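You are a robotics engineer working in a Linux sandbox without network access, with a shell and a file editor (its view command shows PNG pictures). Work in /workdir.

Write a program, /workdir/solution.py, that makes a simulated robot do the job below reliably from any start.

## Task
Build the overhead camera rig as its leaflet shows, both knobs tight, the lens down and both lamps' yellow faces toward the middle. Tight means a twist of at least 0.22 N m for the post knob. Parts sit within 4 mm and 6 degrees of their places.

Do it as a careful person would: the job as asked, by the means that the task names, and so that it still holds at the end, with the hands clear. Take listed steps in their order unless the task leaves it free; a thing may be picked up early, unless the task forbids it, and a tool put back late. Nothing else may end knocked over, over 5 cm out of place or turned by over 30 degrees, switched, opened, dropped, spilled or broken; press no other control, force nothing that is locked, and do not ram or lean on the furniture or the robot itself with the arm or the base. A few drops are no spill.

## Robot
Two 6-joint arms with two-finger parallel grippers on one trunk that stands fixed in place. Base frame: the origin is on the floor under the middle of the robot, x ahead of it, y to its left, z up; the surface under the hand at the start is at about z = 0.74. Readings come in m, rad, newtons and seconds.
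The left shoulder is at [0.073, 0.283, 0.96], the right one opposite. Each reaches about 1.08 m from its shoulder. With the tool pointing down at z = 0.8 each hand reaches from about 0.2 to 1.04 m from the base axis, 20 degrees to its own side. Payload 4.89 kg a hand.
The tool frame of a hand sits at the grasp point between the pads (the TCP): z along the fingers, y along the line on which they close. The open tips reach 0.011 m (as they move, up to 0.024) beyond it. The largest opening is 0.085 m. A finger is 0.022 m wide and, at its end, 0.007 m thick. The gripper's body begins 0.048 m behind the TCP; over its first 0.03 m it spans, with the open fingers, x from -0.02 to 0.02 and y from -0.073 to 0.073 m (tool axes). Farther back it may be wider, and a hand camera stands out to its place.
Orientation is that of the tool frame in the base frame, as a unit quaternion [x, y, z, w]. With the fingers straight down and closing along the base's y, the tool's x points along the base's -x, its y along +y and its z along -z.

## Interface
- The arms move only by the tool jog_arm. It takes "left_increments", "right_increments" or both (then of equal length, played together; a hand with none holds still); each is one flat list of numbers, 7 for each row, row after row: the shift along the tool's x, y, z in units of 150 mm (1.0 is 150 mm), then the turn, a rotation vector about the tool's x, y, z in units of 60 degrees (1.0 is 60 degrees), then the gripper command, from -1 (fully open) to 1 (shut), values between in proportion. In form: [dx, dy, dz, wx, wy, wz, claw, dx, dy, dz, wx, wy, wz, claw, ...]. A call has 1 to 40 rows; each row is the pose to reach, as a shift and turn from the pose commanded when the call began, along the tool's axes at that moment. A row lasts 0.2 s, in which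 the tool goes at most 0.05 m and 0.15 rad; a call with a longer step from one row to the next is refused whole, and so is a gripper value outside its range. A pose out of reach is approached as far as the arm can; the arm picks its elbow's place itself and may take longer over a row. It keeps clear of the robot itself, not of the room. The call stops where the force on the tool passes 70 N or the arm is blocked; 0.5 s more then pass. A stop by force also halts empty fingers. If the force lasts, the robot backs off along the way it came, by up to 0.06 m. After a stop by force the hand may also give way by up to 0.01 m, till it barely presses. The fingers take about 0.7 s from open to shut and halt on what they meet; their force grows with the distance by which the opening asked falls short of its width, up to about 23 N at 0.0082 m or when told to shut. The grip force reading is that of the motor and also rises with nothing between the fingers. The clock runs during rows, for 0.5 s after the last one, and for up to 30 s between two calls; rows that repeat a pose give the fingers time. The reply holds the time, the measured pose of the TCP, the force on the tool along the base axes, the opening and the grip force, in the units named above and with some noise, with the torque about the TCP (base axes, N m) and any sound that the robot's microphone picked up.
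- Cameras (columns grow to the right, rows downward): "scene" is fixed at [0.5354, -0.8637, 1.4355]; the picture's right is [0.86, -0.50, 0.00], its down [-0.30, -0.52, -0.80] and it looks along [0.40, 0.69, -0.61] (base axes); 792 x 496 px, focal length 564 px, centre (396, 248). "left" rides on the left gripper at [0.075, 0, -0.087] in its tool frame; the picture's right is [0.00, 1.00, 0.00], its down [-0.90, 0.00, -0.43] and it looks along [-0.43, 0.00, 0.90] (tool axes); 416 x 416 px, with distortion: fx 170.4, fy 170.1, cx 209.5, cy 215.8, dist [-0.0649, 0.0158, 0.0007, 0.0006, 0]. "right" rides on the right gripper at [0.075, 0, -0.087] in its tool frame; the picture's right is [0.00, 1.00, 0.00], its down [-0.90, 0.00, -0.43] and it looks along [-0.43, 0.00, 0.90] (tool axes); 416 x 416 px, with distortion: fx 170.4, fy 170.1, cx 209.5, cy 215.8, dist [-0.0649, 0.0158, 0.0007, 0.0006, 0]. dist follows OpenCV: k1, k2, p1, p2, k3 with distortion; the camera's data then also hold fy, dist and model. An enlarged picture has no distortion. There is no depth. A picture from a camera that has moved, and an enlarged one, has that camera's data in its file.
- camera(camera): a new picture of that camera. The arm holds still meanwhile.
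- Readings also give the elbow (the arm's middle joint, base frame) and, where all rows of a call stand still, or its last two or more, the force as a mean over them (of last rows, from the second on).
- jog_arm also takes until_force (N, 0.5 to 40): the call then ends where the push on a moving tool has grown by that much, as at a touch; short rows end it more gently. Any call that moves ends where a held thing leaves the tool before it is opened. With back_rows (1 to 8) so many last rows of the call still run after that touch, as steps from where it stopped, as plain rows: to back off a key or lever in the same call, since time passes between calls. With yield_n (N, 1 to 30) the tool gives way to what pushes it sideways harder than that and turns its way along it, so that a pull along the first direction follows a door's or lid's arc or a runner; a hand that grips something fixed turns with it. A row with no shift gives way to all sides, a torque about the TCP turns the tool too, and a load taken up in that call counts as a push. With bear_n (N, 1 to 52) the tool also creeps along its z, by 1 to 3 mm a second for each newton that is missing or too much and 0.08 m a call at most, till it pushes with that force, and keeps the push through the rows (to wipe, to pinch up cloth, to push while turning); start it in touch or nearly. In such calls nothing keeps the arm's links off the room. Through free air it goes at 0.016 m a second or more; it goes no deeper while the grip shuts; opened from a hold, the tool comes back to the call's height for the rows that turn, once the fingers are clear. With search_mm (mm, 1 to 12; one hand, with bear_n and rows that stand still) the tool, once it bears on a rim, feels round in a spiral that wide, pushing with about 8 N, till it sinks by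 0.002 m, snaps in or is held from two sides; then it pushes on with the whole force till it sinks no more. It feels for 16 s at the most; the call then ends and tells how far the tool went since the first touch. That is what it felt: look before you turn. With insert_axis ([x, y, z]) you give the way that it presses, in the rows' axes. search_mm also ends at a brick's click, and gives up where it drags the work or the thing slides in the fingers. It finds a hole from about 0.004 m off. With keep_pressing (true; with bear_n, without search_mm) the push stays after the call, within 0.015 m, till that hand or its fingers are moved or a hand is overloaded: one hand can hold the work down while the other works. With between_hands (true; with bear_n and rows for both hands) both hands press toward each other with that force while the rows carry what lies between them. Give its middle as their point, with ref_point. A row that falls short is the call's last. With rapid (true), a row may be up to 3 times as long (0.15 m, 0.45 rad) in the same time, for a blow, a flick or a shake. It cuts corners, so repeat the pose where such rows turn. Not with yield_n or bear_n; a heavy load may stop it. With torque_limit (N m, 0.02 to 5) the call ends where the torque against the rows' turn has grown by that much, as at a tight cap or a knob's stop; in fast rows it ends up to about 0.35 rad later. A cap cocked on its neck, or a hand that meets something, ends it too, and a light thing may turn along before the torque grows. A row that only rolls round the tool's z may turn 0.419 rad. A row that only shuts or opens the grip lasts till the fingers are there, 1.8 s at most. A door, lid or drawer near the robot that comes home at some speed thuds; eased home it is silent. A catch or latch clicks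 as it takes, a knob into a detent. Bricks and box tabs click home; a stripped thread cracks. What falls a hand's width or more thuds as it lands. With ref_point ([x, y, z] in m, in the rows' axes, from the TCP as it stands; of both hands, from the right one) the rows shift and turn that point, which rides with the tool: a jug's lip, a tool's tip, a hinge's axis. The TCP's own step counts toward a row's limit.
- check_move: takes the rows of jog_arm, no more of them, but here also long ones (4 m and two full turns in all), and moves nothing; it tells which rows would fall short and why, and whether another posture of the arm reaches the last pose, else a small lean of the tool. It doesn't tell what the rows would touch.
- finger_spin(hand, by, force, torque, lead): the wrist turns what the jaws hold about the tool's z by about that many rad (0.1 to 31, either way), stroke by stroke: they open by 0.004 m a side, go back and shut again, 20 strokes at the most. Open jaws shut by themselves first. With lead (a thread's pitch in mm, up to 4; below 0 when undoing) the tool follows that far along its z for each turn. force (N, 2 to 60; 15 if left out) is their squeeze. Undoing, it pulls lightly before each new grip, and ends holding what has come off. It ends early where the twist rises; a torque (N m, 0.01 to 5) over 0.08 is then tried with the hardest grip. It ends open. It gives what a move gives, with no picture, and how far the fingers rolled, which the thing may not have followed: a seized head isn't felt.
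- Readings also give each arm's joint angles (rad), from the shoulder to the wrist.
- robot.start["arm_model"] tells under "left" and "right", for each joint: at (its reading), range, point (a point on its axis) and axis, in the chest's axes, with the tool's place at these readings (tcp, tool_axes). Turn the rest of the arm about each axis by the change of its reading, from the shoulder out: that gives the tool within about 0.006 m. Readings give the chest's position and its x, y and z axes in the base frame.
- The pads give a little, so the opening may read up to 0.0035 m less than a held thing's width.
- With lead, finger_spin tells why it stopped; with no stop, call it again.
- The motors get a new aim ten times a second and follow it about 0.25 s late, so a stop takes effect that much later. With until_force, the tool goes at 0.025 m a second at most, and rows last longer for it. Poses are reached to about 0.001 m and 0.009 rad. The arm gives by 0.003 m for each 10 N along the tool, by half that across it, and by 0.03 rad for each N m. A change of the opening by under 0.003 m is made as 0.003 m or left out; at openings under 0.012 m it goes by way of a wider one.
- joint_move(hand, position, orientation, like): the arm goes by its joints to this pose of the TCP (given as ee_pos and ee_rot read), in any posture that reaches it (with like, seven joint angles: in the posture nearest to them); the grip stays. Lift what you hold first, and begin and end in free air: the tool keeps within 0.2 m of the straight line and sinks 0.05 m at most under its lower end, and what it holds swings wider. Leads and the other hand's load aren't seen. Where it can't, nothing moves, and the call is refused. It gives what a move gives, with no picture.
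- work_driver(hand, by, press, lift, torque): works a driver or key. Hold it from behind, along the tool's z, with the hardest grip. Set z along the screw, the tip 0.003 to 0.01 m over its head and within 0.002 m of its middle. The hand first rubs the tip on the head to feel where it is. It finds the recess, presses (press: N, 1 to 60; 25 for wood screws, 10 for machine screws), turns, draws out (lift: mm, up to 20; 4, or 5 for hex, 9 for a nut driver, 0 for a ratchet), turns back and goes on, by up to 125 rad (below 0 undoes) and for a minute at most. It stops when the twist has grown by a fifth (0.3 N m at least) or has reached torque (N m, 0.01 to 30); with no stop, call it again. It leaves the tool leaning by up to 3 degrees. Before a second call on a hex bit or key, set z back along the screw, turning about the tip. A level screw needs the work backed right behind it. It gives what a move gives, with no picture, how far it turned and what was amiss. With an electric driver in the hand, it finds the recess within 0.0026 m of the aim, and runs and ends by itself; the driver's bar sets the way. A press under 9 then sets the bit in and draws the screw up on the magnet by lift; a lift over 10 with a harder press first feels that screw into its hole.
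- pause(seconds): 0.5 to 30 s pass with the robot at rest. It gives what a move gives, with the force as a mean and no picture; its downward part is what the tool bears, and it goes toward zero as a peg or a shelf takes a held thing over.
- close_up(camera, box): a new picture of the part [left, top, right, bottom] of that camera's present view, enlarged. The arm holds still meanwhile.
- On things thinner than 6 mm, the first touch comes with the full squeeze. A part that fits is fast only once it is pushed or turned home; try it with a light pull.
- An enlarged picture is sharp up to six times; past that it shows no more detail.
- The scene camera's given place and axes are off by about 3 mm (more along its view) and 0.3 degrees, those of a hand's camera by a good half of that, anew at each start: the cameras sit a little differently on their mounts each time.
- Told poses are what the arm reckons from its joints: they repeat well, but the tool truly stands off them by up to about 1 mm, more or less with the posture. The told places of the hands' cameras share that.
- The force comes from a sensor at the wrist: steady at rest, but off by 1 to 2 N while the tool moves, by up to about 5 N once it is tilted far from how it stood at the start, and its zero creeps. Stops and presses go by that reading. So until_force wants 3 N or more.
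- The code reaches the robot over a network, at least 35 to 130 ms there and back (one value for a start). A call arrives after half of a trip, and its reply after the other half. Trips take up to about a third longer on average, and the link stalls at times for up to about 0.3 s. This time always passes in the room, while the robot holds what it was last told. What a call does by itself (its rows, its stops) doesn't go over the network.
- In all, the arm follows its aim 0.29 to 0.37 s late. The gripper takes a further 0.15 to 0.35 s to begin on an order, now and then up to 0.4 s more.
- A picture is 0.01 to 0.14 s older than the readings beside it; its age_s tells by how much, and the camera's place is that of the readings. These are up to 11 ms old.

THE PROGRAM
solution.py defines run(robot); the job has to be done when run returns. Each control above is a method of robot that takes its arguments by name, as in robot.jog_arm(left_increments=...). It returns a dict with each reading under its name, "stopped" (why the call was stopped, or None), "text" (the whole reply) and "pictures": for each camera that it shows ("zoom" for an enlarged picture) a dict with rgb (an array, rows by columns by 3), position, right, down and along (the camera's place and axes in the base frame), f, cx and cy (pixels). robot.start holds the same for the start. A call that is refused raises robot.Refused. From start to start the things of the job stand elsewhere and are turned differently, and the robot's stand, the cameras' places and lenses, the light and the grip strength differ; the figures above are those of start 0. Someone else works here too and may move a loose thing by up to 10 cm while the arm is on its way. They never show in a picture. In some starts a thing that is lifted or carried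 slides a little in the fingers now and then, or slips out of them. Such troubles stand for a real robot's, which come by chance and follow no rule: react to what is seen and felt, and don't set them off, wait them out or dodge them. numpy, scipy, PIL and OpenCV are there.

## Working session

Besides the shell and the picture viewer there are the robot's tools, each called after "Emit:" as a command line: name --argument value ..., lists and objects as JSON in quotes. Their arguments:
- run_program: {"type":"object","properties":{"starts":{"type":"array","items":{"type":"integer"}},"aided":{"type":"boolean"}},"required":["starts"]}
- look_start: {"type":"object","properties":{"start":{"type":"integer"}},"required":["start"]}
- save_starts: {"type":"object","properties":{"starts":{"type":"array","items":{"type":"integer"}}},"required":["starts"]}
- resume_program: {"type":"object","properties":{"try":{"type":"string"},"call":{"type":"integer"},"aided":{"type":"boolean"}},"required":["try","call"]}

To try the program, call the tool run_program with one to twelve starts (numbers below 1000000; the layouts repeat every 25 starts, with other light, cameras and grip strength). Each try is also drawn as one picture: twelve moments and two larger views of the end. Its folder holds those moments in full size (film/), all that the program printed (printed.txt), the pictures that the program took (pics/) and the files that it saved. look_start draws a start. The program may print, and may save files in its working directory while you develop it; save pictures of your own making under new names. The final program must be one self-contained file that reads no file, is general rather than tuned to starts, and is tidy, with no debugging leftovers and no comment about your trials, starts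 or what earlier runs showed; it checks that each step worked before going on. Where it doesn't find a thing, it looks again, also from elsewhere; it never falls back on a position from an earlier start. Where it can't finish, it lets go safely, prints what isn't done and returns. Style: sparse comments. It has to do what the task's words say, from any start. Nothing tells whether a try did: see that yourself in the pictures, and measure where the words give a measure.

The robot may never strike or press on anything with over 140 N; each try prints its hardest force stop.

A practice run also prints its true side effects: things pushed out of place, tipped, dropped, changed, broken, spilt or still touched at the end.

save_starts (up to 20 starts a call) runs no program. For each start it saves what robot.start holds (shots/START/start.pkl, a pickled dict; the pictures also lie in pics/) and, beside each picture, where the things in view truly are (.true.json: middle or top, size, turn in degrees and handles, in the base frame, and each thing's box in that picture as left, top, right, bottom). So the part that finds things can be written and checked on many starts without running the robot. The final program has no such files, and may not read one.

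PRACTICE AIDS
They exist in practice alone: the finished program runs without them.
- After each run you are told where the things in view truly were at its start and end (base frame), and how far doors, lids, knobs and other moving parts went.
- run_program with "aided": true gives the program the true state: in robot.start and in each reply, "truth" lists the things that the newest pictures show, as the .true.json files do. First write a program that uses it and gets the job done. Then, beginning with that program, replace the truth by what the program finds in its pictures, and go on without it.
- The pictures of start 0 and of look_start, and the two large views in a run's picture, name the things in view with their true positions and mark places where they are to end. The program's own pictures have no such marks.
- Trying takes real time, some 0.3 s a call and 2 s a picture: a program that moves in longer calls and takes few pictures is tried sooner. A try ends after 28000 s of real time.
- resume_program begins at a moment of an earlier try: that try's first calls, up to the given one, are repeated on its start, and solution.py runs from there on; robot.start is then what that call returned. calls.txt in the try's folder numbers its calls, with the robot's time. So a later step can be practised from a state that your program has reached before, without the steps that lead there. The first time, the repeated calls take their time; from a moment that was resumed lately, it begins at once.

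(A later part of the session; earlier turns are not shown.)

```bash
cd /workdir && cat src/10_geometry.py src/20_shape.py src/30_parts.py
```

```text
"""Builds the overhead camera rig in the order of its leaflet."""
import itertools
from dataclasses import dataclass, field
from functools import cached_property, lru_cache

import cv2
import numpy as np
from scipy import ndimage
from scipy.sparse.csgraph import dijkstra
from scipy.spatial import ConvexHull
from scipy.spatial.transform import Rotation

MM = 0.001
DEG = np.pi / 180
TABLE = 0.74
HANDS = ("left", "right")
X, Y, Z = np.eye(3)


# ---------------------------------------------------------------- geometry

def rot(vector):
    return Rotation.from_rotvec(vector).as_matrix()


def rotvec(matrix):
    return Rotation.from_matrix(matrix).as_rotvec()


def pose(R=None, p=(0, 0, 0)):
    T = np.eye(4)
    if R is not None:
        T[:3, :3] = R
    T[:3, 3] = p
    return T


def flat(x, y, z=0.0, yaw=0.0):
    return pose(rot(Z * yaw), (x, y, z))


def inverse(T):
    out = np.zeros_like(T)
    out[..., :3, :3] = np.swapaxes(T[..., :3, :3], -1, -2)
    out[..., :3, 3] = -np.einsum("...ij,...j->...i", out[..., :3, :3], T[..., :3, 3])
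    out[..., 3, 3] = 1
    return out


def apply(T, points):
    return np.asarray(points) @ np.swapaxes(T[..., :3, :3], -1, -2) + (T[:3, 3] if T.ndim == 2 else T[..., None, :3, 3])


def shifted(T, offset):
    out = np.array(T)
    out[..., :3, 3] += offset
    return out


def twist(six):
    six = np.asarray(six, float)
    out = np.broadcast_to(np.eye(4), six.shape[:-1] + (4, 4)).copy()
    out[..., :3, :3] = rot(six[..., 3:])
    out[..., :3, 3] = six[..., :3]
    return out


def untwist(T):
    return np.concatenate([T[..., :3, 3], rotvec(T[..., :3, :3])], axis=-1)


def yaw_of(T):
    return np.arctan2(T[1, 0], T[0, 0])


def wrap(angle):
    return (angle + np.pi) % (2 * np.pi) - np.pi


def norm(v):
    return np.linalg.norm(v, axis=-1)


def unit(v):
    return v / np.maximum(norm(v), 1e-12)[..., None]


def angle_between(a, b):
    return np.arccos(np.clip(np.sum(unit(a) * unit(b), axis=-1), -1, 1))


# ---------------------------------------------------------------- shapes (made in mm, kept in m)

def circle(radius, z, x=0.0, y=0.0, n=40):
    a = np.arange(n) * 2 * np.pi / n
    return np.stack([x + radius * np.cos(a), y + radius * np.sin(a), np.full(n, float(z))], axis=1)


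def rectangle(hx, hy, z, x=0.0, y=0.0):
    return np.array([[x + i * hx, y + j * hy, z] for i, j in ((1, 1), (-1, 1), (-1, -1), (1, -1))], float)


class Solid:
    def __init__(self, corners, rounded=False, turned=False):
        self.corners = np.asarray(corners, float) * MM
        self.rounded = rounded
        planes = ConvexHull(self.corners).equations
        self.planes = planes[np.unique(planes.round(5), axis=0, return_index=True)[1]]
        self.middle = (self.corners.min(0) + self.corners.max(0)) / 2
        self.half = self.corners.max(0) - self.middle
        self.fillet = self.half[0] if turned else 0.0
        self.radius = norm(self.corners - self.middle).max()

    def distance(self, points):
        """Signed distance to the upright box or cylinder round the solid."""
        q = np.abs(points - self.middle) - self.half
        x, y, z = q[..., 0] + self.fillet, q[..., 1] + self.fillet, q[..., 2]
        side = np.hypot(np.maximum(x, 0), np.maximum(y, 0)) + np.minimum(np.maximum(x, y), 0) - self.fillet
        return np.hypot(np.maximum(side, 0), np.maximum(z, 0)) + np.minimum(np.maximum(side, z), 0)

    def balls(self):
        radius = min(self.half.min(), 8 * MM)
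        axes = [np.linspace(-h, h, int(np.ceil(2 * h / (15 * MM) - 0.05)) + 1) if h > MM else [0.0]
                for h in self.half - radius]
        grid = np.array(list(itertools.product(*axes)))
        if self.fillet > radius:
            grid[:, :2] *= np.minimum(1, (self.fillet - radius) / np.maximum(norm(grid[:, :2]), 1e-9))[:, None]
        return np.hstack([grid + self.middle, np.full((len(grid), 1), radius)])

    def hides(self, eye, points, skin):
        rays = points - eye
        along = np.clip(rays @ (self.middle - eye) / np.sum(rays * rays, axis=1), 0, 1)
        near = np.flatnonzero(norm(eye + along[:, None] * rays - self.middle) < self.radius + abs(skin))
        hidden = np.zeros(len(points), bool)
        if len(near):
            start = self.planes[:, :3] @ eye + self.planes[:, 3] + skin
            slope = rays[near] @ self.planes[:, :3].T
            slope[np.abs(slope) < 1e-9] = 1e-9
            t = -start / slope
            hidden[near] = np.where(slope < 0, t, 0).max(1) < np.where(slope > 0, t, 1).min(1).clip(max=1)
        return hidden


class Shape:
    """Convex solids, which hide and collide, and the sharp or painted edges that pictures show."""

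    def __init__(self):
        self.solids = []
        self.points = np.zeros((0, 3))
        self.tangents = np.zeros((0, 3))
        self.facings = np.zeros((0, 3))

    def line(self, corners, closed=True, step=1.2, facing=0):
        """Adds an edge; with facing it shows only from its right (1) or its left (-1)."""
        corners = np.asarray(corners, float)
        if closed:
            corners = np.vstack([corners, corners[:1]])
        run = np.concatenate([[0], np.cumsum(norm(np.diff(corners, axis=0)))])
        count = max(2, int(run[-1] / step))
        at = (np.arange(count) + 0.5) * run[-1] / count
        k = np.searchsorted(run, at) - 1
        tangents = unit(corners[k + 1] - corners[k])
        self.points = np.vstack([self.points, (corners[k] + tangents * (at - run[k])[:, None]) * MM])
        self.tangents = np.vstack([self.tangents, tangents])
        self.facings = np.vstack([self.facings, facing * np.cross(tangents, Z)])
        return self

    def prism(self, *rings, edges=True):
        self.solids.append(Solid(np.vstack(rings)))
        if edges:
            for ring in rings:
                self.line(ring)
            for corners in zip(*rings):
                self.line(corners, closed=False)
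        return self

    def box(self, hx, hy, z0, z1, x=0.0, y=0.0, edges=True):
        return self.prism(rectangle(hx, hy, z0, x, y), rectangle(hx, hy, z1, x, y), edges=edges)

    def soft_box(self, hx, hy, z0, z1, r):
        steps = np.linspace(0, np.pi / 2, 4)
        octant = np.unique(np.round([[np.cos(a) * np.cos(b), np.sin(a) * np.cos(b), np.sin(b)]
                                     for a in steps for b in steps], 6), axis=0)
        corner = octant * r + [hx - r, hy - r, (z1 - z0) / 2 - r]
        corners = np.vstack([corner * s for s in itertools.product((-1, 1), repeat=3)])
        self.solids.append(Solid(corners + [0, 0, (z0 + z1) / 2], rounded=True))
        return self

    def lathe(self, profile, x=0.0, y=0.0, n=40):
        self.solids.append(Solid(np.vstack([circle(r, z, x, y, n) for r, z in profile]), rounded=True, turned=True))
        return self

    def edges(self, eye):
        """Edge points and their tangents for an eye in the shape's frame, outlines included."""
        shown = np.sum((eye - self.points) * self.facings, axis=1) >= 0
        points, tangents = [self.points[shown]], [self.tangents[shown]]
        for solid in self.solids:
            if not solid.rounded:
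                continue
            ahead = unit(solid.middle - eye)
            across = unit(np.cross(ahead, X if abs(ahead[0]) < 0.8 else Y))
            rays = solid.corners - eye
            seen = rays @ np.stack([across, np.cross(ahead, across)], axis=1) / (rays @ ahead)[:, None]
            hull = solid.corners[cv2.convexHull((seen * 1000).astype(np.float32), returnPoints=False)[:, 0]]
            outline = Shape().line(hull / MM)
            points.append(outline.points)
            tangents.append(outline.tangents)
        return np.vstack(points), np.vstack(tangents)

    def hides(self, eye, points, skin=0.3 * MM):
        hidden = np.zeros(len(points), bool)
        for solid in self.solids:
            hidden |= solid.hides(eye, points, skin)
        return hidden

    def distance(self, points):
        return np.min([solid.distance(points) for solid in self.solids], axis=0)

    @cached_property
    def balls(self):
        return np.vstack([solid.balls() for solid in self.solids])

    @cached_property
    def bounds(self):
        return np.array([self.corners.min(0), self.corners.max(0)])

    @cached_property
    def corners(self):
        return np.vstack([self.points[::20]] + [solid.corners for solid in self.solids])


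# ---------------------------------------------------------------- the parts (origin at the middle of the underside)

def base_shape():
    shape = Shape().soft_box(170, 70, 0, 12, 2.5)
    for radius, facing in ((29.3, -1), (32.8, 1)):
        shape.line(circle(radius, 14.5, 0, 20)).line(circle(radius, 12.1, 0, 20), facing=facing)
    for side in (-1, 1):
        shape.box(15.4, 15.4, 12, 40, side * 150, 20).line(rectangle(10.4, 10.4, 40, side * 150, 20))
        shape.prism(*[rectangle(half, half, z, side * 105, -35) for half, z in ((6, 12), (6, 25), (4, 28))])
    return shape


def bar_shape():
    shape = Shape().box(168, 25, 0, 10).line(circle(18.5, 10))
    shape.lathe([(5, 10), (5, 26), (3.8, 28)], 100, n=16).line(circle(3.8, 28, 100))
    for side in (-1, 1):
        shape.line(circle(5, 10, side * 150))
        shape.lathe([(3, 10), (3, 20), (1.8, 22)], side * 62, n=16).line(circle(1.8, 22, side * 62))
    return shape


def lamp_shape():
    shape = Shape().soft_box(25, 13, 18, 82, 3).box(12.8, 12.8, 0, 18)
    for half, low, high in ((22, 51.4, 78.4), (20, 28.8, 42.4)):
        shape.line([[half, -13.3, low], [half, -13.3, high], [-half, -13.3, high], [-half, -13.3, low]])
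    return shape


def post_shape():
    shape = Shape().prism(rectangle(7.2, 7.2, 0), rectangle(10, 10, 3), rectangle(10, 10, 170))
    return shape.lathe([(4, 170), (4, 190.5), (2.7, 192)], n=16)


def cradle_shape():
    shape = Shape().box(70, 25, 0, 8).line(circle(18.5, 8))
    for side in (-1, 1):
        shape.box(2.5, 25, 8, 20, side * 50.5).line(circle(3.7, 8, side * 62))
    return shape


def camera_shape():
    shape = Shape().soft_box(46.9, 27.9, 22.2, 52, 3.8).lathe([(17, 0), (17, 22.2)]).line(rectangle(30.7, 22.5, 52.4, -11.7))
    return shape.line(circle(8.3, 52.4, 33.6, -9.4)).line(circle(3.9, 52.4, 33.6, 15.3))


def microphone_shape():
    shape = Shape().lathe([(13, 0), (13, 19.6)]).lathe([(9, 19.6), (9, 61.5), (7, 66)])
    return shape.line(circle(7, 66)).line(circle(9, 19.6))


def windscreen_shape():
    return Shape().lathe([(18, 0)] + [(18 * np.cos(a), 28 + 14.7 * np.sin(a)) for a in np.linspace(0, 1.45, 7)])


def dish_shape():
    shape = Shape().lathe([(27, 0), (35.5, 9.6), (40, 15.6), (41.7, 21.6), (43.8, 29.2), (41.6, 30.7)], n=48)
    return shape.line(circle(41.9, 31, n=60)).line(circle(44, 29.5, n=60))


def knob_shape():
    def star(z):
        ring = circle(1, z, n=60)
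        ring[:, :2] *= 17.7 + 2.2 * np.cos(5 * np.arctan2(ring[:, 1:2], ring[:, :1]))
        return ring
    shape = Shape().lathe([(10, 0), (10, 13)]).line(star(13)).line(star(20.6))
    shape.solids.append(Solid(np.vstack([circle(17.7, 13), circle(17.7, 20.6)]), turned=True))
    return shape


@dataclass
class Pinch:
    """The pads close along the axis on the point; reaches list how far past it the tips may go."""
    point: tuple
    axis: tuple
    width: float
    reaches: tuple
    cost: float = 0.0


ROUND = 24
UPRIGHT, OVER, ON_SIDE, ON_END = np.zeros(3), X * np.pi, X * np.pi / 2, Y * np.pi / 2
RIM = (np.cos(16.2 * DEG), 0, -np.sin(16.2 * DEG))


@dataclass(eq=False)
class Kind:
    name: str
    count: int
    shape: Shape
    turns: int
    paint: tuple
    pinches: list
    depth: float = 0.0
    proud: float = 0.0
    gentle: bool = False
    squash: float = np.inf
    play: tuple = (0.008, 0.008)
    rests: tuple = (UPRIGHT,)
    marks: tuple = ()
    zones: tuple = ()

    @cached_property
    def middle(self):
        return self.shape.bounds.mean(0)

    @cached_property
    def symmetries(self):
        return twist(np.outer(np.arange(self.turns) * 2 * np.pi / self.turns, [0, 0, 0, 0, 0, 1]))

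    def resting(self, rest):
        """The pose on a level at height zero, with the middle over the origin."""
        T = pose(rot(rest))
        middle = apply(T, self.middle)
        return shifted(T, (-middle[0], -middle[1], -apply(T, self.shape.corners)[:, 2].min()))


def patch(xs, ys, zs):
    return np.array(list(itertools.product(xs, ys, zs))) * MM


KINDS = {kind.name: kind for kind in (
    Kind("base", 1, base_shape(), 1, ("grey", "dark"), []),
    Kind("dish", 1, dish_shape(), ROUND, ("pale",), [Pinch((38.6, 0, 23.6), RIM, 6.2, (8, 4))],
         depth=3, proud=2, gentle=True, play=(0.03, 0.03), rests=(UPRIGHT, OVER)),
    Kind("lamp", 2, lamp_shape(), 1, ("dark", "grey", "yellow"),
         [Pinch((0, 0, 62), Y, 26, (16, 8)), Pinch((0, 0, 62), X, 50, (16, 8, 3), 0.1)],
         depth=16, rests=(UPRIGHT, ON_SIDE, -ON_SIDE, ON_END, -ON_END, OVER),
         marks=(("yellow", patch(range(-15, 16, 5), [-13.5], [33, 36, 39])),)),
    Kind("hood", 2, Shape().box(28.8, 16.8, 0, 32.7), 2, ("pale",),
         [Pinch((0, 0, 21), Y, 33.6, (10, 5)), Pinch((0, 0, 21), X, 57.6, (10, 5), 0.2)],
         depth=30, rests=(UPRIGHT, ON_SIDE, ON_END, OVER)),
    Kind("post", 2, post_shape(), 4, ("pale",),
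         [Pinch((0, 0, z), Y, 20, (7, 4, 1), abs(z - 100) / 100) for z in (85, 105, 125, 145)],
         depth=28, rests=(ON_END, UPRIGHT),
         marks=(("pale", patch([-10.2], [-5, 0, 5], [7, 15, 158, 166])),
                ("wood", np.vstack([patch([-8], [-9, 9], [178, 183, 188]), patch([0], [-4, 4], [-8, -12])])))),
    Kind("bar", 1, bar_shape(), 1, ("blue",),
         [Pinch((x, 0, 5), Y, 50, (2.5, 1, -0.5, -2, -3.5), abs(x) / 50) for x in (0, -25, 25)],
         depth=22, rests=(UPRIGHT,), marks=(("pale", patch([98, 100, 102], [-2, 0, 2], [28.2])),)),
    Kind("knob", 2, knob_shape(), 5, ("red",), [Pinch((0.3, 0, 17), X, 38.4, (9, 5))],
         depth=12, proud=7, play=(0.02, 0.3), rests=(UPRIGHT, OVER)),
    Kind("cradle", 1, cradle_shape(), 2, ("red",),
         [Pinch((x, 0, 4), Y, 50, (2, 0.5, -1, -2.5, -4), abs(x) / 50) for x in (0, -25, 25)]
         + [Pinch((50.5, 0, 15), X, 5, (4, 2, 0), 2.0)],
         depth=12, rests=(UPRIGHT, OVER)),
    Kind("camera", 1, camera_shape(), 1, ("dark", "grey", "blue"), [Pinch((0, 0, 38), Y, 56, (10, 6))],
         depth=26, rests=(UPRIGHT, OVER, ON_SIDE, -ON_SIDE),
         marks=(("blue", patch([-36, -30, -24], [-15, 0, 15], [52.3])), ("pale", patch([31, 36], [-12, -7], [52.3])))),
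    Kind("microphone", 1, microphone_shape(), ROUND, ("dark", "grey", "pale"), [Pinch((0, 0, 45), Y, 18, (14, 7))],
         depth=18, rests=(UPRIGHT, ON_END + Y * 0.066), marks=(("dark", circle(13.2, 8, n=12) * MM),),
         zones=((("dark", "grey"), 0, 18), (("pale",), 58, 66))),
    Kind("windscreen", 1, windscreen_shape(), ROUND, ("yellow",), [Pinch((0, 0, 20), Y, 36, (10, 6))],
         depth=26, gentle=True, squash=3.3, rests=(UPRIGHT, ON_END)),
)}


@dataclass(eq=False)
class Part:
    kind: Kind
    T: np.ndarray
    score: float = 0.0
    askew: bool = False

    @property
    def body(self):
        return self.kind.shape, self.T

    @property
    def middle(self):
        return apply(self.T, self.kind.middle)
```

```bash
cd /workdir && cat src/35_kinematics.py src/40_fit.py src/45_detect.py
```

```text
# ---------------------------------------------------------------- the arm's build
# Joints: heading, shoulder, elbow, then the tool's pitch, sideways lean and roll.

UPPER, FORE, OFFSET, WRIST, TOOL = 0.425, 0.392, 0.134, 0.1, 0.242
LONGEST = 0.804
OPEN = 0.085
DOWN = np.diag([-1.0, 1.0, -1.0])


def shoulder(side):
    return np.array([0.06, side * 0.42, 0.96])


def heading_axes(heading):
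    c, s = np.cos(heading), np.sin(heading)
    return np.stack([c, s, 0 * c], axis=-1), np.stack([-s, c, 0 * c], axis=-1)


def solve_joints(side, T):
    """Joints for tool poses, and by how much each pose lies within comfortable reach (below zero: not at all)."""
    x, z = T[..., :3, 0], T[..., :3, 2]
    wrist = T[..., :3, 3] - TOOL * z - shoulder(side)
    out = np.sqrt(np.maximum(wrist[..., 0] ** 2 + wrist[..., 1] ** 2 - OFFSET ** 2, 1e-6))
    heading = np.arctan2(wrist[..., 1], wrist[..., 0]) + side * np.arctan2(OFFSET, out)
    ahead, left = heading_axes(heading)
    lean = np.arcsin(np.clip(np.sum(z * left, axis=-1), -1, 1))
    pitch = np.arctan2(np.sum(z * ahead, axis=-1), -z[..., 2])
    back = -np.cos(pitch)[..., None] * ahead - np.sin(pitch)[..., None] * Z
    roll = np.arctan2(np.sum(x * np.cross(z, back), axis=-1), np.sum(x * back, axis=-1))
    far, high = out - WRIST * np.cos(pitch), wrist[..., 2] - WRIST * np.sin(pitch)
    span = np.hypot(far, high)
    elbow = np.arccos(np.clip((span ** 2 - UPPER ** 2 - FORE ** 2) / (2 * UPPER * FORE), -1, 1))
    lift = np.arctan2(far, high) - np.arctan2(FORE * np.sin(elbow), UPPER + FORE * np.cos(elbow))
    spare = np.min([LONGEST - span, span - 0.25, far - 0.1, 0.2 * (168 * DEG - np.abs(roll)),
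                    0.2 * (65 * DEG - np.abs(lean)), 0.2 * (pitch + 70 * DEG), 0.2 * (100 * DEG - pitch)], axis=0)
    return np.stack([heading, lift, elbow, pitch, lean, roll], axis=-1), spare


def forward(side, q):
    """Tool poses, and balls that cover the links behind the gripper."""
    ahead, left = heading_axes(q[..., 0])
    _, lift, elbow, pitch, lean, roll = np.moveaxis(q[..., None], -2, 0)
    first = shoulder(side) + UPPER * (np.sin(lift) * ahead + np.cos(lift) * Z)
    second = first + FORE * (np.sin(lift + elbow) * ahead + np.cos(lift + elbow) * Z)
    link = np.cos(pitch) * ahead + np.sin(pitch) * Z
    z = np.cos(lean) * (np.sin(pitch) * ahead - np.cos(pitch) * Z) + np.sin(lean) * left
    x = -np.cos(roll) * link - np.sin(roll) * np.cross(z, link)
    third = second - side * OFFSET * left
    wrist = third + WRIST * link
    T = np.zeros(q.shape[:-1] + (4, 4))
    T[..., :3, :] = np.stack([x, np.cross(z, x), z, wrist + TOOL * z], axis=-1)
    T[..., 3, 3] = 1
    centres = [first + (second - first) * t for t in (0, 0.3, 0.5, 0.7, 0.85)]
    centres += [second + side * left * d for d in (0.025, -0.025, -0.08)]
    centres += [third + link * d for d in (-0.025, 0.03)] + [wrist + z * d for d in (-0.025, 0.02, 0.06)]
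    return T, np.stack(centres, axis=-2)


LINK_RADII = np.array([0.075, 0.055, 0.05, 0.05, 0.05] + [0.052] * 8)


def tip(width):
    """How far the fingertips stand beyond the TCP."""
    return np.sqrt(0.0575 ** 2 - (0.037 - (0.0853 - width) / 2) ** 2) - 0.033


@lru_cache
def hand_balls(width_mm):
    half, end = width_mm / 2, tip(width_mm * MM) / MM
    balls = []
    for k in (-1, 1):
        balls += [(x, k * (half + 3.5), end - 3.5, 3.5) for x in (-7.5, 0, 7.5)]
        balls += [(x, k * (half + 7), end - back, 7) for x in (-5, 5) for back in (12, 22, 32)]
        balls += [(x, k * (half + 19), end - 49, 14) for x in (-5, 5)]
        balls += [(0, k * (half * 0.7 + 26), -55, 20), (0, k * 50, -82, 24), (0, k * 20, -68, 20)]
    balls += [(0, 0, -68, 20), (0, 0, -95, 38), (0, 0, -125, 41), (0, 0, -155, 43)]
    balls += [(82, 0, -102, 23), (58, 0, -118, 20), (-42, 0, -100, 20), (-42, 0, -117, 20)]
    return np.array(balls) * MM


@lru_cache
def hand_shape(width_mm):
    half, end = width_mm / 2, tip(width_mm * MM) / MM
    shape = Shape().box(22, 24, -75, -47, edges=False).lathe([(34, -62), (39, -75), (39, -125)], n=16)
    for k in (-1, 1):
        shape.box(11.3, 7.3, end - 38, end + 0.5, 0, k * (half + 7), edges=False)
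        shape.prism(rectangle(19, 18, end - 37, 0, k * (half + 16)), rectangle(20, 35, -75, 0, k * 40), edges=False)
    return shape


def pad_edges(width_mm):
    shape, end = Shape(), tip(width_mm * MM) / MM
    for k in (-1, 1):
        face, back, root = k * width_mm / 2, k * (width_mm / 2 + 6.6), end - 37.3
        shape.line([[11, face, end - 4], [11, face, root], [-11, face, root], [-11, face, end - 4]], False, 0.6)
        shape.line([[11, back, end - 4], [11, back, root], [11, face, root]], False, 0.6)
        shape.line([[7, face, end], [-7, face, end]], False, 0.6)
    return shape


# ---------------------------------------------------------------- pictures and edge fitting

class View:
    def __init__(self, picture, camera, T=None, blinds=()):
        self.camera = camera
        self.rgb = np.ascontiguousarray(picture["rgb"])
        axes = np.stack([picture["right"], picture["down"], picture["along"]], axis=1)
        self.told = pose(Rotation.from_matrix(axes).as_matrix(), picture["position"])
        self.T = self.told if T is None else T
        self.f = np.array([picture["f"], picture.get("fy") or picture["f"]])
        self.centre = np.array([picture["cx"], picture["cy"]]) - 0.5
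        self.dist = picture.get("dist")
        self.size = np.array(self.rgb.shape[1::-1])
        self.blinds = list(blinds)
        self.tool = None
        self.wood = None
        self.labels = None

    @property
    def eye(self):
        return self.T[:3, 3]

    def project(self, points):
        local = (points - self.eye) @ self.T[:3, :3]
        xy = np.clip(local[..., :2] / np.maximum(local[..., 2:], 1e-3), -2.5, 2.5)
        if self.dist is not None:
            k1, k2, p1, p2, k3 = self.dist
            x, y = xy[..., 0], xy[..., 1]
            r = x * x + y * y
            gain = 1 + r * (k1 + r * (k2 + r * k3))
            xy = np.stack([x * gain + 2 * p1 * x * y + p2 * (r + 2 * x * x),
                           y * gain + p1 * (r + 2 * y * y) + 2 * p2 * x * y], axis=-1)
        return xy * self.f + self.centre

    def inside(self, uv, margin=2):
        return np.all((uv >= margin) & (uv <= self.size - 1 - margin), axis=-1)

    def hidden(self, points, bodies=()):
        out = np.zeros(len(points), bool)
        for shape, T in [*self.blinds, *bodies]:
            back = inverse(T)
            out |= shape.hides(apply(back, self.eye), apply(back, points), skin=-0.5 * MM)
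        return out

    def mask(self, bodies, grow=0):
        out = np.zeros(self.size[::-1], np.uint8)
        for shape, T in bodies:
            for solid in shape.solids:
                corners = apply(T, solid.corners)
                if ((corners - self.eye) @ self.T[:3, 2]).max() > 0:
                    cv2.fillConvexPoly(out, cv2.convexHull(np.round(self.project(corners)).astype(np.int32)), 1)
        return (cv2.dilate(out, np.ones((2 * grow + 1, 2 * grow + 1), np.uint8)) if grow else out) > 0

    def smooth(self, blur):
        return cv2.GaussianBlur(self.rgb.astype(np.float32), (0, 0), blur)


@lru_cache(8)
def denoised(view):
    return view.smooth(0.6)


@lru_cache(8)
def slopes(view, blur):
    """The colour gradient's tensor, scaled so that a clear edge gives about one."""
    image = np.log(view.smooth(blur) + 25)
    gx, gy = (cv2.Sobel(image, cv2.CV_32F, *d, scale=blur / 8 / 0.12) for d in ((1, 0), (0, 1)))
    xx, xy, yy = (cv2.transform(product, np.ones((1, 3))) for product in (gx * gx, gx * gy, gy * gy))
    return np.dstack([xx, xy, yy]) / (xx + yy + 1)[..., None]


def sample(image, uv):
    grid = np.asarray(uv, np.float32).reshape(-1, 2)
    padded = np.zeros((-(-len(grid) // 256) * 256, 2), np.float32)
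    padded[:len(grid)] = grid
    out = cv2.remap(image, padded.reshape(-1, 256, 2), None, cv2.INTER_LINEAR, borderMode=cv2.BORDER_REPLICATE)
    return out.reshape(-1, *image.shape[2:])[:len(grid)].reshape(uv.shape[:-1] + image.shape[2:])


def visible_edges(shape, T, view, others=(), most=500):
    eye = apply(inverse(T), view.eye)
    points, tangents = shape.edges(eye)
    keep = view.inside(view.project(apply(T, points)), 4) & (norm(np.cross(tangents, unit(points - eye))) > 0.3)
    points, tangents = points[keep], tangents[keep]
    stride = 1 + len(points) // (2 * most)
    points, tangents = points[::stride], tangents[::stride]
    keep = ~shape.hides(eye, points) & ~view.hidden(apply(T, points), others)
    return points[keep], tangents[keep]


def project_edges(view, T, points, tangents):
    uv = view.project(apply(T, points))
    run = unit(view.project(apply(T, points + tangents * 0.2 * MM)) - uv)
    return uv, np.stack([-run[..., 1], run[..., 0]], axis=-1)


def edge_peaks(view, uv, normals, reach):
    """Offsets along the normals at which the colour steps, and how clear each step is (0 to 1)."""
    offsets = np.arange(-reach - 2, reach + 3, dtype=float)
    lines = uv[:, None] + offsets[:, None] * normals[:, None]
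    side = np.stack([normals[:, 1], -normals[:, 0]], axis=1)[:, None]
    profile = sum(sample(denoised(view), lines + side * s) for s in (-1.5, 0, 1.5)) / 3
    step = norm(profile[:, 2:] - profile[:, :-2])
    before, here, after = step[:, :-2], step[:, 1:-1], step[:, 2:]
    peak = (here >= before) & (here > after) & view.inside(lines[:, 2:-2], 1)
    where = offsets[2:-2] + 0.5 * (before - after) / np.minimum(before - 2 * here + after, -1e-6)
    contrast = np.maximum(here - 4, 0) / (profile[:, 2:-2].mean(2) + 40)
    return np.where(peak, where, 0), peak * contrast ** 2 / (contrast ** 2 + 0.13 ** 2)


def match_edges(view, uv, normals, spread):
    where, clear = edge_peaks(view, uv, normals, int(2.5 * spread) + 1)
    weight = clear * np.exp(-0.5 * (where / spread) ** 2)
    best = weight.argmax(1)[:, None]
    return np.take_along_axis(where, best, 1)[:, 0], np.take_along_axis(weight, best, 1)[:, 0]


def edge_jacobian(view, points, normals, frame):
    """Pixels along the normals for each small twist of the points in the given frame."""
    uv = view.project(points)
    pull = np.stack([np.sum((view.project(points + d * 1e-5) - uv) * normals, axis=1) / 1e-5
                     for d in frame[:3, :3].T], axis=1)
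    return np.hstack([pull, np.cross(apply(inverse(frame), points), pull)])


@dataclass
class Fit:
    T: np.ndarray
    score: float = 0.0
    count: int = 0
    sigma: np.ndarray = field(default_factory=lambda: np.ones(6))


def edge_votes(view, poses, points, tangents, blur):
    """For each pose, how many of the edge points lie on a like edge in the blurred picture."""
    if len(poses) > 300:
        return np.concatenate([edge_votes(view, half, points, tangents, blur) for half in np.array_split(poses, 2)])
    uv, n = project_edges(view, poses, points, tangents)
    t = sample(slopes(view, float(blur)), uv)
    lie = t[..., 0] * n[..., 0] ** 2 + 2 * t[..., 1] * n[..., 0] * n[..., 1] + t[..., 2] * n[..., 1] ** 2
    return np.sum(lie ** 2 / (t[..., 0] + t[..., 2] + 1e-6) * view.inside(uv), axis=1)


def scan_edges(shape, T, views, frame, spans, others=(), keep=3):
    """The poses on a grid of twists in the frame whose edges lie best on the pictures' edges."""
    size = norm(apply(inverse(frame) @ T, shape.corners)).max()
    travel = np.asarray(spans) * np.repeat([1, size / 1.5], 3)
    step = next(s for s in np.arange(1.2, 30, 0.2) * MM if np.prod(2 * np.ceil(travel / s) + 1) < 2500)
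    axes = [np.linspace(-span, span, 2 * int(np.ceil(way / step)) + 1) for span, way in zip(spans, travel)]
    grid = np.stack(np.meshgrid(*axes, indexing="ij"), axis=-1)
    poses = frame @ twist(grid.reshape(-1, 6)) @ inverse(frame) @ T
    total = np.zeros(len(poses))
    for view in views:
        points, tangents = visible_edges(shape, T, view, others, most=110)
        if len(points) >= 8:
            pixels = step * view.f[0] / norm(apply(T, points).mean(0) - view.eye)
            total += edge_votes(view, poses, points, tangents, np.clip(round(pixels * 0.6), 1, 6))
    cube = total.reshape(grid.shape[:-1])
    tops = np.flatnonzero(cube == ndimage.maximum_filter(cube, 3))
    tops = tops[np.argsort(-total[tops])[:keep]]
    return poses[tops[total[tops] >= 0.75 * total[tops[0]]]]


def refine_edges(shape, T, views, frame, sigmas, others=(), prior=None, spreads=(4, 3, 2, 1.5, 1.2, 1.0)):
    """Least squares on the edges; sigmas say how far each twist in the frame may stray from the prior pose."""
    prior = T if prior is None else prior
    stiff = 1 / np.asarray(sigmas, float) ** 2
    normal, score, count = np.diag(stiff), 0.0, 0
    for turn, spread in enumerate(spreads):
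        if turn % 2 == 0:
            edges = [visible_edges(shape, T, view, others) for view in views]
        normal = np.diag(stiff)
        push = -stiff * untwist(inverse(frame) @ T @ inverse(prior) @ frame)
        score, count = 0.0, 0
        for view, (points, tangents) in zip(views, edges):
            if len(points) < 4:
                continue
            uv, normals = project_edges(view, T, points, tangents)
            offset, weight = match_edges(view, uv, normals, spread)
            J = edge_jacobian(view, apply(T, points), normals, frame)
            normal += 0.25 * J.T @ (J * weight[:, None])
            push += 0.25 * J.T @ (offset * weight)
            score, count = score + weight.sum(), count + len(weight)
        T = frame @ twist(np.linalg.solve(normal, push)) @ inverse(frame) @ T
    return Fit(T, score / max(count, 1), count, np.sqrt(np.diag(np.linalg.inv(normal))))


def fit_edges(shape, T, views, frame, spans, sigmas, others=()):
    starts = [T, *scan_edges(shape, T, views, frame, spans, others)]
    return max((refine_edges(shape, start, views, frame, sigmas, others, T) for start in starts),
               key=lambda fit: fit.score)


# ---------------------------------------------------------------- finding parts by colour and outline

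COLOURS = ("wood", "red", "yellow", "blue", "pale", "grey", "dark")
CELL = 4 * MM
LEVELS = np.array([4, 10, 17, 25, 35, 48, 63, 76]) * MM
AREA = np.array([[0.54, -0.76], [1.34, 0.68]])
EASIEST_FIRST = ("base", "bar", "camera", "dish", "cradle", "knob", "windscreen", "hood", "post", "lamp", "microphone")


def tones(view):
    light = np.log(view.smooth(0.8) + 8)
    return np.dstack([light[..., 0] - light[..., 1], light[..., 1] - light[..., 2], light[..., 1]])


def wood_tone(views):
    """The commonest warm hue in the pictures, with its usual brightness."""
    pixels = np.vstack([tones(view)[::4, ::4].reshape(-1, 3) for view in views])
    pixels = pixels[(pixels[:, 0] + pixels[:, 1] > 0.38) & (pixels[:, 2] > 3.8)]
    for spread in (0.2, 0.1, 0.05):
        pixels = pixels[norm(pixels[:, :2] - np.median(pixels[:, :2], axis=0)) < spread]
    return np.median(pixels, axis=0)


def colours(view):
    if view.labels is None:
        red, yellow, light = np.moveaxis(tones(view) - view.wood, 2, 0)
        wood = (np.abs(red) < 0.08) & (np.abs(yellow) < 0.11) & (light > -0.9) & (light < 0.45)
        tests = [wood, red > 0.35, yellow > 0.3, red < -0.38, light > -0.05, light > -0.62]
        view.labels = np.select(tests, range(len(tests)), len(tests)).astype(np.uint8)
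    return view.labels


def painted(labels, paint):
    return np.array([name in paint for name in COLOURS])[labels]


def gather(view, image, points):
    """Which points lie in the picture, and the image's values there."""
    uv = np.vstack([np.round(view.project(some)).astype(np.int16) for some in np.array_split(points, 1 + len(points) // 30000)])
    inside = np.flatnonzero(view.inside(uv, 0)).astype(np.int32)
    return inside, image[uv[inside, 1], uv[inside, 0]]


class Volume:
    """For cells just above the table: what each picture shows there."""

    def __init__(self, views, table):
        self.axes = [np.arange(low, high, CELL) for low, high in AREA.T]
        cells = np.stack(np.meshgrid(*self.axes, TABLE + LEVELS, indexing="ij"), axis=-1, dtype=np.float32)
        self.on_table = table.covers(cells[:, :, 0], 5 * MM)
        self.size = cells.shape[:3]
        self.views = views
        self.pixels = [gather(view, np.arange(view.size.prod(), dtype=np.int32).reshape(view.size[::-1]),
                              cells.reshape(-1, 3)) for view in views]
        self.share = None

    def count(self, known):
        """The share of the pictures that show each colour in a cell, where no known part is in the way."""
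        votes = np.zeros((len(COLOURS) + 1, np.prod(self.size)), np.uint8)
        for view, (inside, pixel) in zip(self.views, self.pixels):
            labels = np.where(view.mask(view.blinds + [part.body for part in known], 2), len(COLOURS), colours(view))
            votes[labels.ravel()[pixel], inside] += 1
        seen = votes[:-1].sum(0, np.float32)
        self.share = (votes[:-1] / np.maximum(seen, 1.5)).reshape(-1, *self.size)
        self.share[0][seen.reshape(self.size) == 0] = 0.2

    def mean(self, cube, probes, yaw, spots):
        offset = np.round(apply(flat(0, 0, 0, yaw), probes)[:, :2] / CELL).astype(int)
        i, j = (np.clip(spots[:, None, k] + offset[:, k], 0, self.size[k] - 1) for k in (0, 1))
        return cube[i, j, np.searchsorted(LEVELS, probes[:, 2] - 1e-6)].mean(1)

    def propose(self, kind, rest, most):
        """Poses at which the part's colours fill its body and the table shows round it."""
        T = kind.resting(rest)
        reach = np.abs(apply(T, kind.shape.corners)[:, :2]).max(0) + 14 * MM
        probes = np.stack(np.meshgrid(*[np.arange(-r, r, 2 * MM) for r in reach], LEVELS, indexing="ij"), axis=-1)
        local = apply(inverse(T), probes)
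        gap = kind.shape.distance(local)
        under = np.minimum.accumulate(gap[..., ::-1], axis=2)[..., ::-1]
        shuffled = np.random.default_rng(0).permutation
        outer = shuffled(probes[(under > 7 * MM) & (under < 12 * MM)])[:60]
        zones = [(sum(self.share[COLOURS.index(name)] for name in paint),
                  shuffled(probes[(gap < -1.5 * MM) & (local[..., 2] > low * MM) & (local[..., 2] < high * MM)])[:60])
                 for paint, low, high in kind.zones or [(kind.paint, 0, 200)]]
        free = np.minimum(self.share[0] * 2.5, 1)
        near = ndimage.maximum_filter(zones[0][0].max(2), 13) > 0.5
        spots = np.argwhere(near & self.on_table)
        whole = 2 * np.pi if kind.zones else np.pi
        yaws = [0.0] if kind.turns > 4 and abs(T[2, 2]) > 0.9 else np.arange(0, whole, 9 * MM / norm(reach))
        best, turn = np.zeros((2, *self.size[:2]))
        for yaw in yaws:
            at = spots[self.mean(zones[0][0], zones[0][1][:8], yaw, spots) > 0.35]
            filled = np.prod([self.mean(*zone, yaw, at) for zone in zones], axis=0) ** (2 / len(zones))
            score = filled * self.mean(free, outer, yaw, at)
            better = score > best[tuple(at.T)]
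            best[tuple(at[better].T)], turn[tuple(at[better].T)] = score[better], yaw
        tops = np.argwhere((best == ndimage.maximum_filter(best, 9)) & (best > max(0.05, 0.3 * best.max())))
        tops = tops[np.argsort(-best[tuple(tops.T)])[:most]]
        return [flat(self.axes[0][i], self.axes[1][j], TABLE, turn[i, j]) @ T for i, j in tops]


def views_of(kind, T, views, most=6):
    """The pictures that show the most of a part."""
    points = apply(T, kind.shape.balls[:, :3])
    shown = [np.mean(view.inside(view.project(points), 6) & ~view.hidden(points))
             / norm(points.mean(0) - view.eye) for view in views]
    return [views[k] for k in np.argsort(shown)[::-1][:most] if shown[k] > 0.25 * max(shown)]


def colour_match(kind, T, views, others=()):
    """How well the part's paint fills its outline and ends there, and how well its marks show (-1 to 1)."""
    fill, rim, marks = np.zeros(2), np.zeros(2), np.zeros(2)
    for view in views:
        labels = colours(view)
        paint = painted(labels, kind.paint)
        shown = ~view.mask([*view.blinds, *others], 1)
        grow = max(1, round(1.5 * MM * view.f[0] / norm(apply(T, kind.middle) - view.eye)))
        body = [(kind.shape, T)]
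        inner, outer = view.mask(body) & shown, view.mask(body, 4 * grow) & ~view.mask(body, grow) & shown
        fill += np.sum(paint[inner] + 0.5 * (~paint[inner] & (labels[inner] > 0))), inner.sum()
        rim += np.sum((labels[outer] == 0) + 0.6 * (~paint[outer] & (labels[outer] > 0))), outer.sum()
        for colour, points in kind.marks:
            points = points[~kind.shape.hides(apply(inverse(T), view.eye), points, 0.0)]
            points = apply(T, points)
            label = gather(view, labels, points[~view.hidden(points, others)])[1]
            marks += np.sum(np.where(label == COLOURS.index(colour), 1, -1)), len(label)
    return fill[0] / (fill[1] + 1), rim[0] / (rim[1] + 1), marks[0] / (marks[1] + 6)


def fit_resting(kind, T, views, others=(), span=6 * MM, flips=True, rise=0.7 * MM, tilt=1e-4):
    """Fits a part that lies on a level, either way round where that makes a difference; the better one first."""
    extent = T[:3, :3] * (kind.shape.bounds[1] - kind.middle)
    long = extent[:2, np.argmax(norm(extent[:2].T))]
    frame = flat(*apply(T, kind.middle), np.arctan2(long[1], long[0]))
    spun = kind.turns == ROUND and abs(T[2, 2]) > 0.9
    turn = 0 if spun else np.pi / 5 if kind.turns == 5 else min(1.5 * span / norm(long), 0.5)
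    sigmas = [0.02, 0.02, rise, tilt, tilt, 1e-4 if spun else 0.5]
    starts = [T]
    if flips and (kind.turns == 1 or abs(T[2, 2]) < 0.9):
        starts.append(frame @ flat(0, 0, 0, np.pi) @ inverse(frame) @ T)
    found = []
    for start in starts:
        slim = kind.name in ("post", "bar")
        fit = fit_edges(kind.shape, start, views, frame, [0 if slim else span, span, 0, 0, 0, turn], sigmas, others)
        if slim:
            along = fit.T @ inverse(start) @ frame
            fit = fit_edges(kind.shape, fit.T, views, along, [span + 25 * MM, 0, 0, 0, 0, 0], sigmas, others)
        fill, rim, marks = colour_match(kind, fit.T, views, others)
        found.append(Part(kind, fit.T, fit.score * (fit.count > 20) * fill * rim * (1 + 0.3 * marks)))
    return sorted(found, key=lambda part: -part.score)


def overlap(a, b):
    return any(other.kind.shape.distance(apply(inverse(other.T) @ one.T, one.kind.shape.balls[:, :3])).min() < -2 * MM
               for one, other in ((a, b), (b, a)))


def detect(views, table, wanted, known, toppled=False):
    """The best matches for a list of kinds, clear of the known parts and of each other."""
    volume = Volume(views, table)
    taken, missing = [], list(wanted)
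    for least in (0.4, 0.22):
        for kind in [KINDS[name] for name in EASIEST_FIRST if KINDS[name] in missing]:
            volume.count(known + taken)
            others = [part.body for part in known + taken]
            guesses = []
            for rest in kind.rests if toppled else kind.rests[:1]:
                for T in volume.propose(kind, rest, 8):
                    best = views_of(kind, T, views)
                    guesses.append((np.prod(colour_match(kind, T, best, others)[:2]), T, best))
            found = []
            for match, T, best in sorted(guesses, key=lambda guess: -guess[0])[:8]:
                sure = [part for part in found if part.score > 0.45]
                if match < 0.25 or (len(sure) >= missing.count(kind) and not toppled):
                    break
                if toppled or not any(overlap(Part(kind, T), other) for other in sure):
                    found.append(fit_resting(kind, T, best, others)[0])
            for part in sorted(found, key=lambda part: -part.score):
                if kind in missing and part.score > least and not any(overlap(part, other) for other in known + taken):
                    taken.append(part)
                    missing.remove(kind)
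    return taken


class Table:
    """The top's outline, and how far each place lies from the things on it that are no parts of the rig."""
    STEP = 10 * MM

    def __init__(self):
        axes = [np.arange(low, high, self.STEP) for low, high in AREA.T] + [TABLE + np.arange(0.005, 0.34, self.STEP)]
        self.cells = np.stack(np.meshgrid(*axes, indexing="ij"), axis=-1)
        self.gaps = np.ones(self.cells.shape[:3])
        self.front, self.back = AREA[:, 0]
        self.sides = None

    def map_outline(self, views):
        floor = self.cells[:, :, 0].reshape(-1, 3) * [1, 1, 0] + Z * TABLE
        wood, seen = np.zeros((2, len(floor)))
        for view in views:
            inside, label = gather(view, np.where(view.mask(view.blinds, 2), -1, colours(view).astype(int)), floor)
            wood[inside] += label == 0
            seen[inside] += label >= 0
        top = ndimage.binary_opening((wood > 0.7 * seen).reshape(self.cells.shape[:2]), np.ones((4, 4)))
        corners = floor[top.ravel(), :2]
        self.sides = ConvexHull(corners).equations
        self.front, self.back = np.percentile(corners[:, 0], [0.5, 99.5]) + [-self.STEP, self.STEP]

    def covers(self, points, margin=0.0):
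        return (points[..., :2] @ self.sides[:, :2].T + self.sides[:, 2]).max(-1) < self.STEP / 2 - margin

    def map_clutter(self, views, parts):
        points = self.cells.reshape(-1, 3)
        wood, other = np.zeros((2, len(points)))
        for view in views:
            masked = view.mask(view.blinds + [part.body for part in parts], 4)
            inside, label = gather(view, np.where(masked, -1, colours(view).astype(int)), points)
            wood[inside] += label == 0
            other[inside] += label > 0
        wood, other = wood.reshape(self.gaps.shape), other.reshape(self.gaps.shape)
        foot = (other[..., 0] >= 2) & (wood[..., 0] < 0.25 * other[..., 0]) & self.covers(self.cells[:, :, 0], self.STEP)
        foot = ndimage.binary_opening(foot, np.ones((2, 2)))
        solid = np.logical_and.accumulate(wood < 0.25 * other + 0.1, axis=2) & foot[..., None]
        solid[..., :4] |= ndimage.binary_dilation(foot)[..., None]
        if solid.any():
            self.gaps = (ndimage.distance_transform_edt(~solid) - 0.7) * self.STEP

    def clutter(self, points):
        index = (points - self.cells[0, 0, 0]) / self.STEP
        return ndimage.map_coordinates(self.gaps, np.moveaxis(index, -1, 0), order=1, mode="nearest")

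    def distance(self, points):
        """To the top, which may be thick, to the wall behind it and to the clutter."""
        ahead, above = self.front - points[..., 0], points[..., 2] - TABLE
        top = np.hypot(np.maximum(ahead, 0), np.maximum(above, 0)) + np.minimum(np.maximum(ahead, above), 0)
        return np.minimum(np.minimum(top, self.back - points[..., 0]), self.clutter(points))
```

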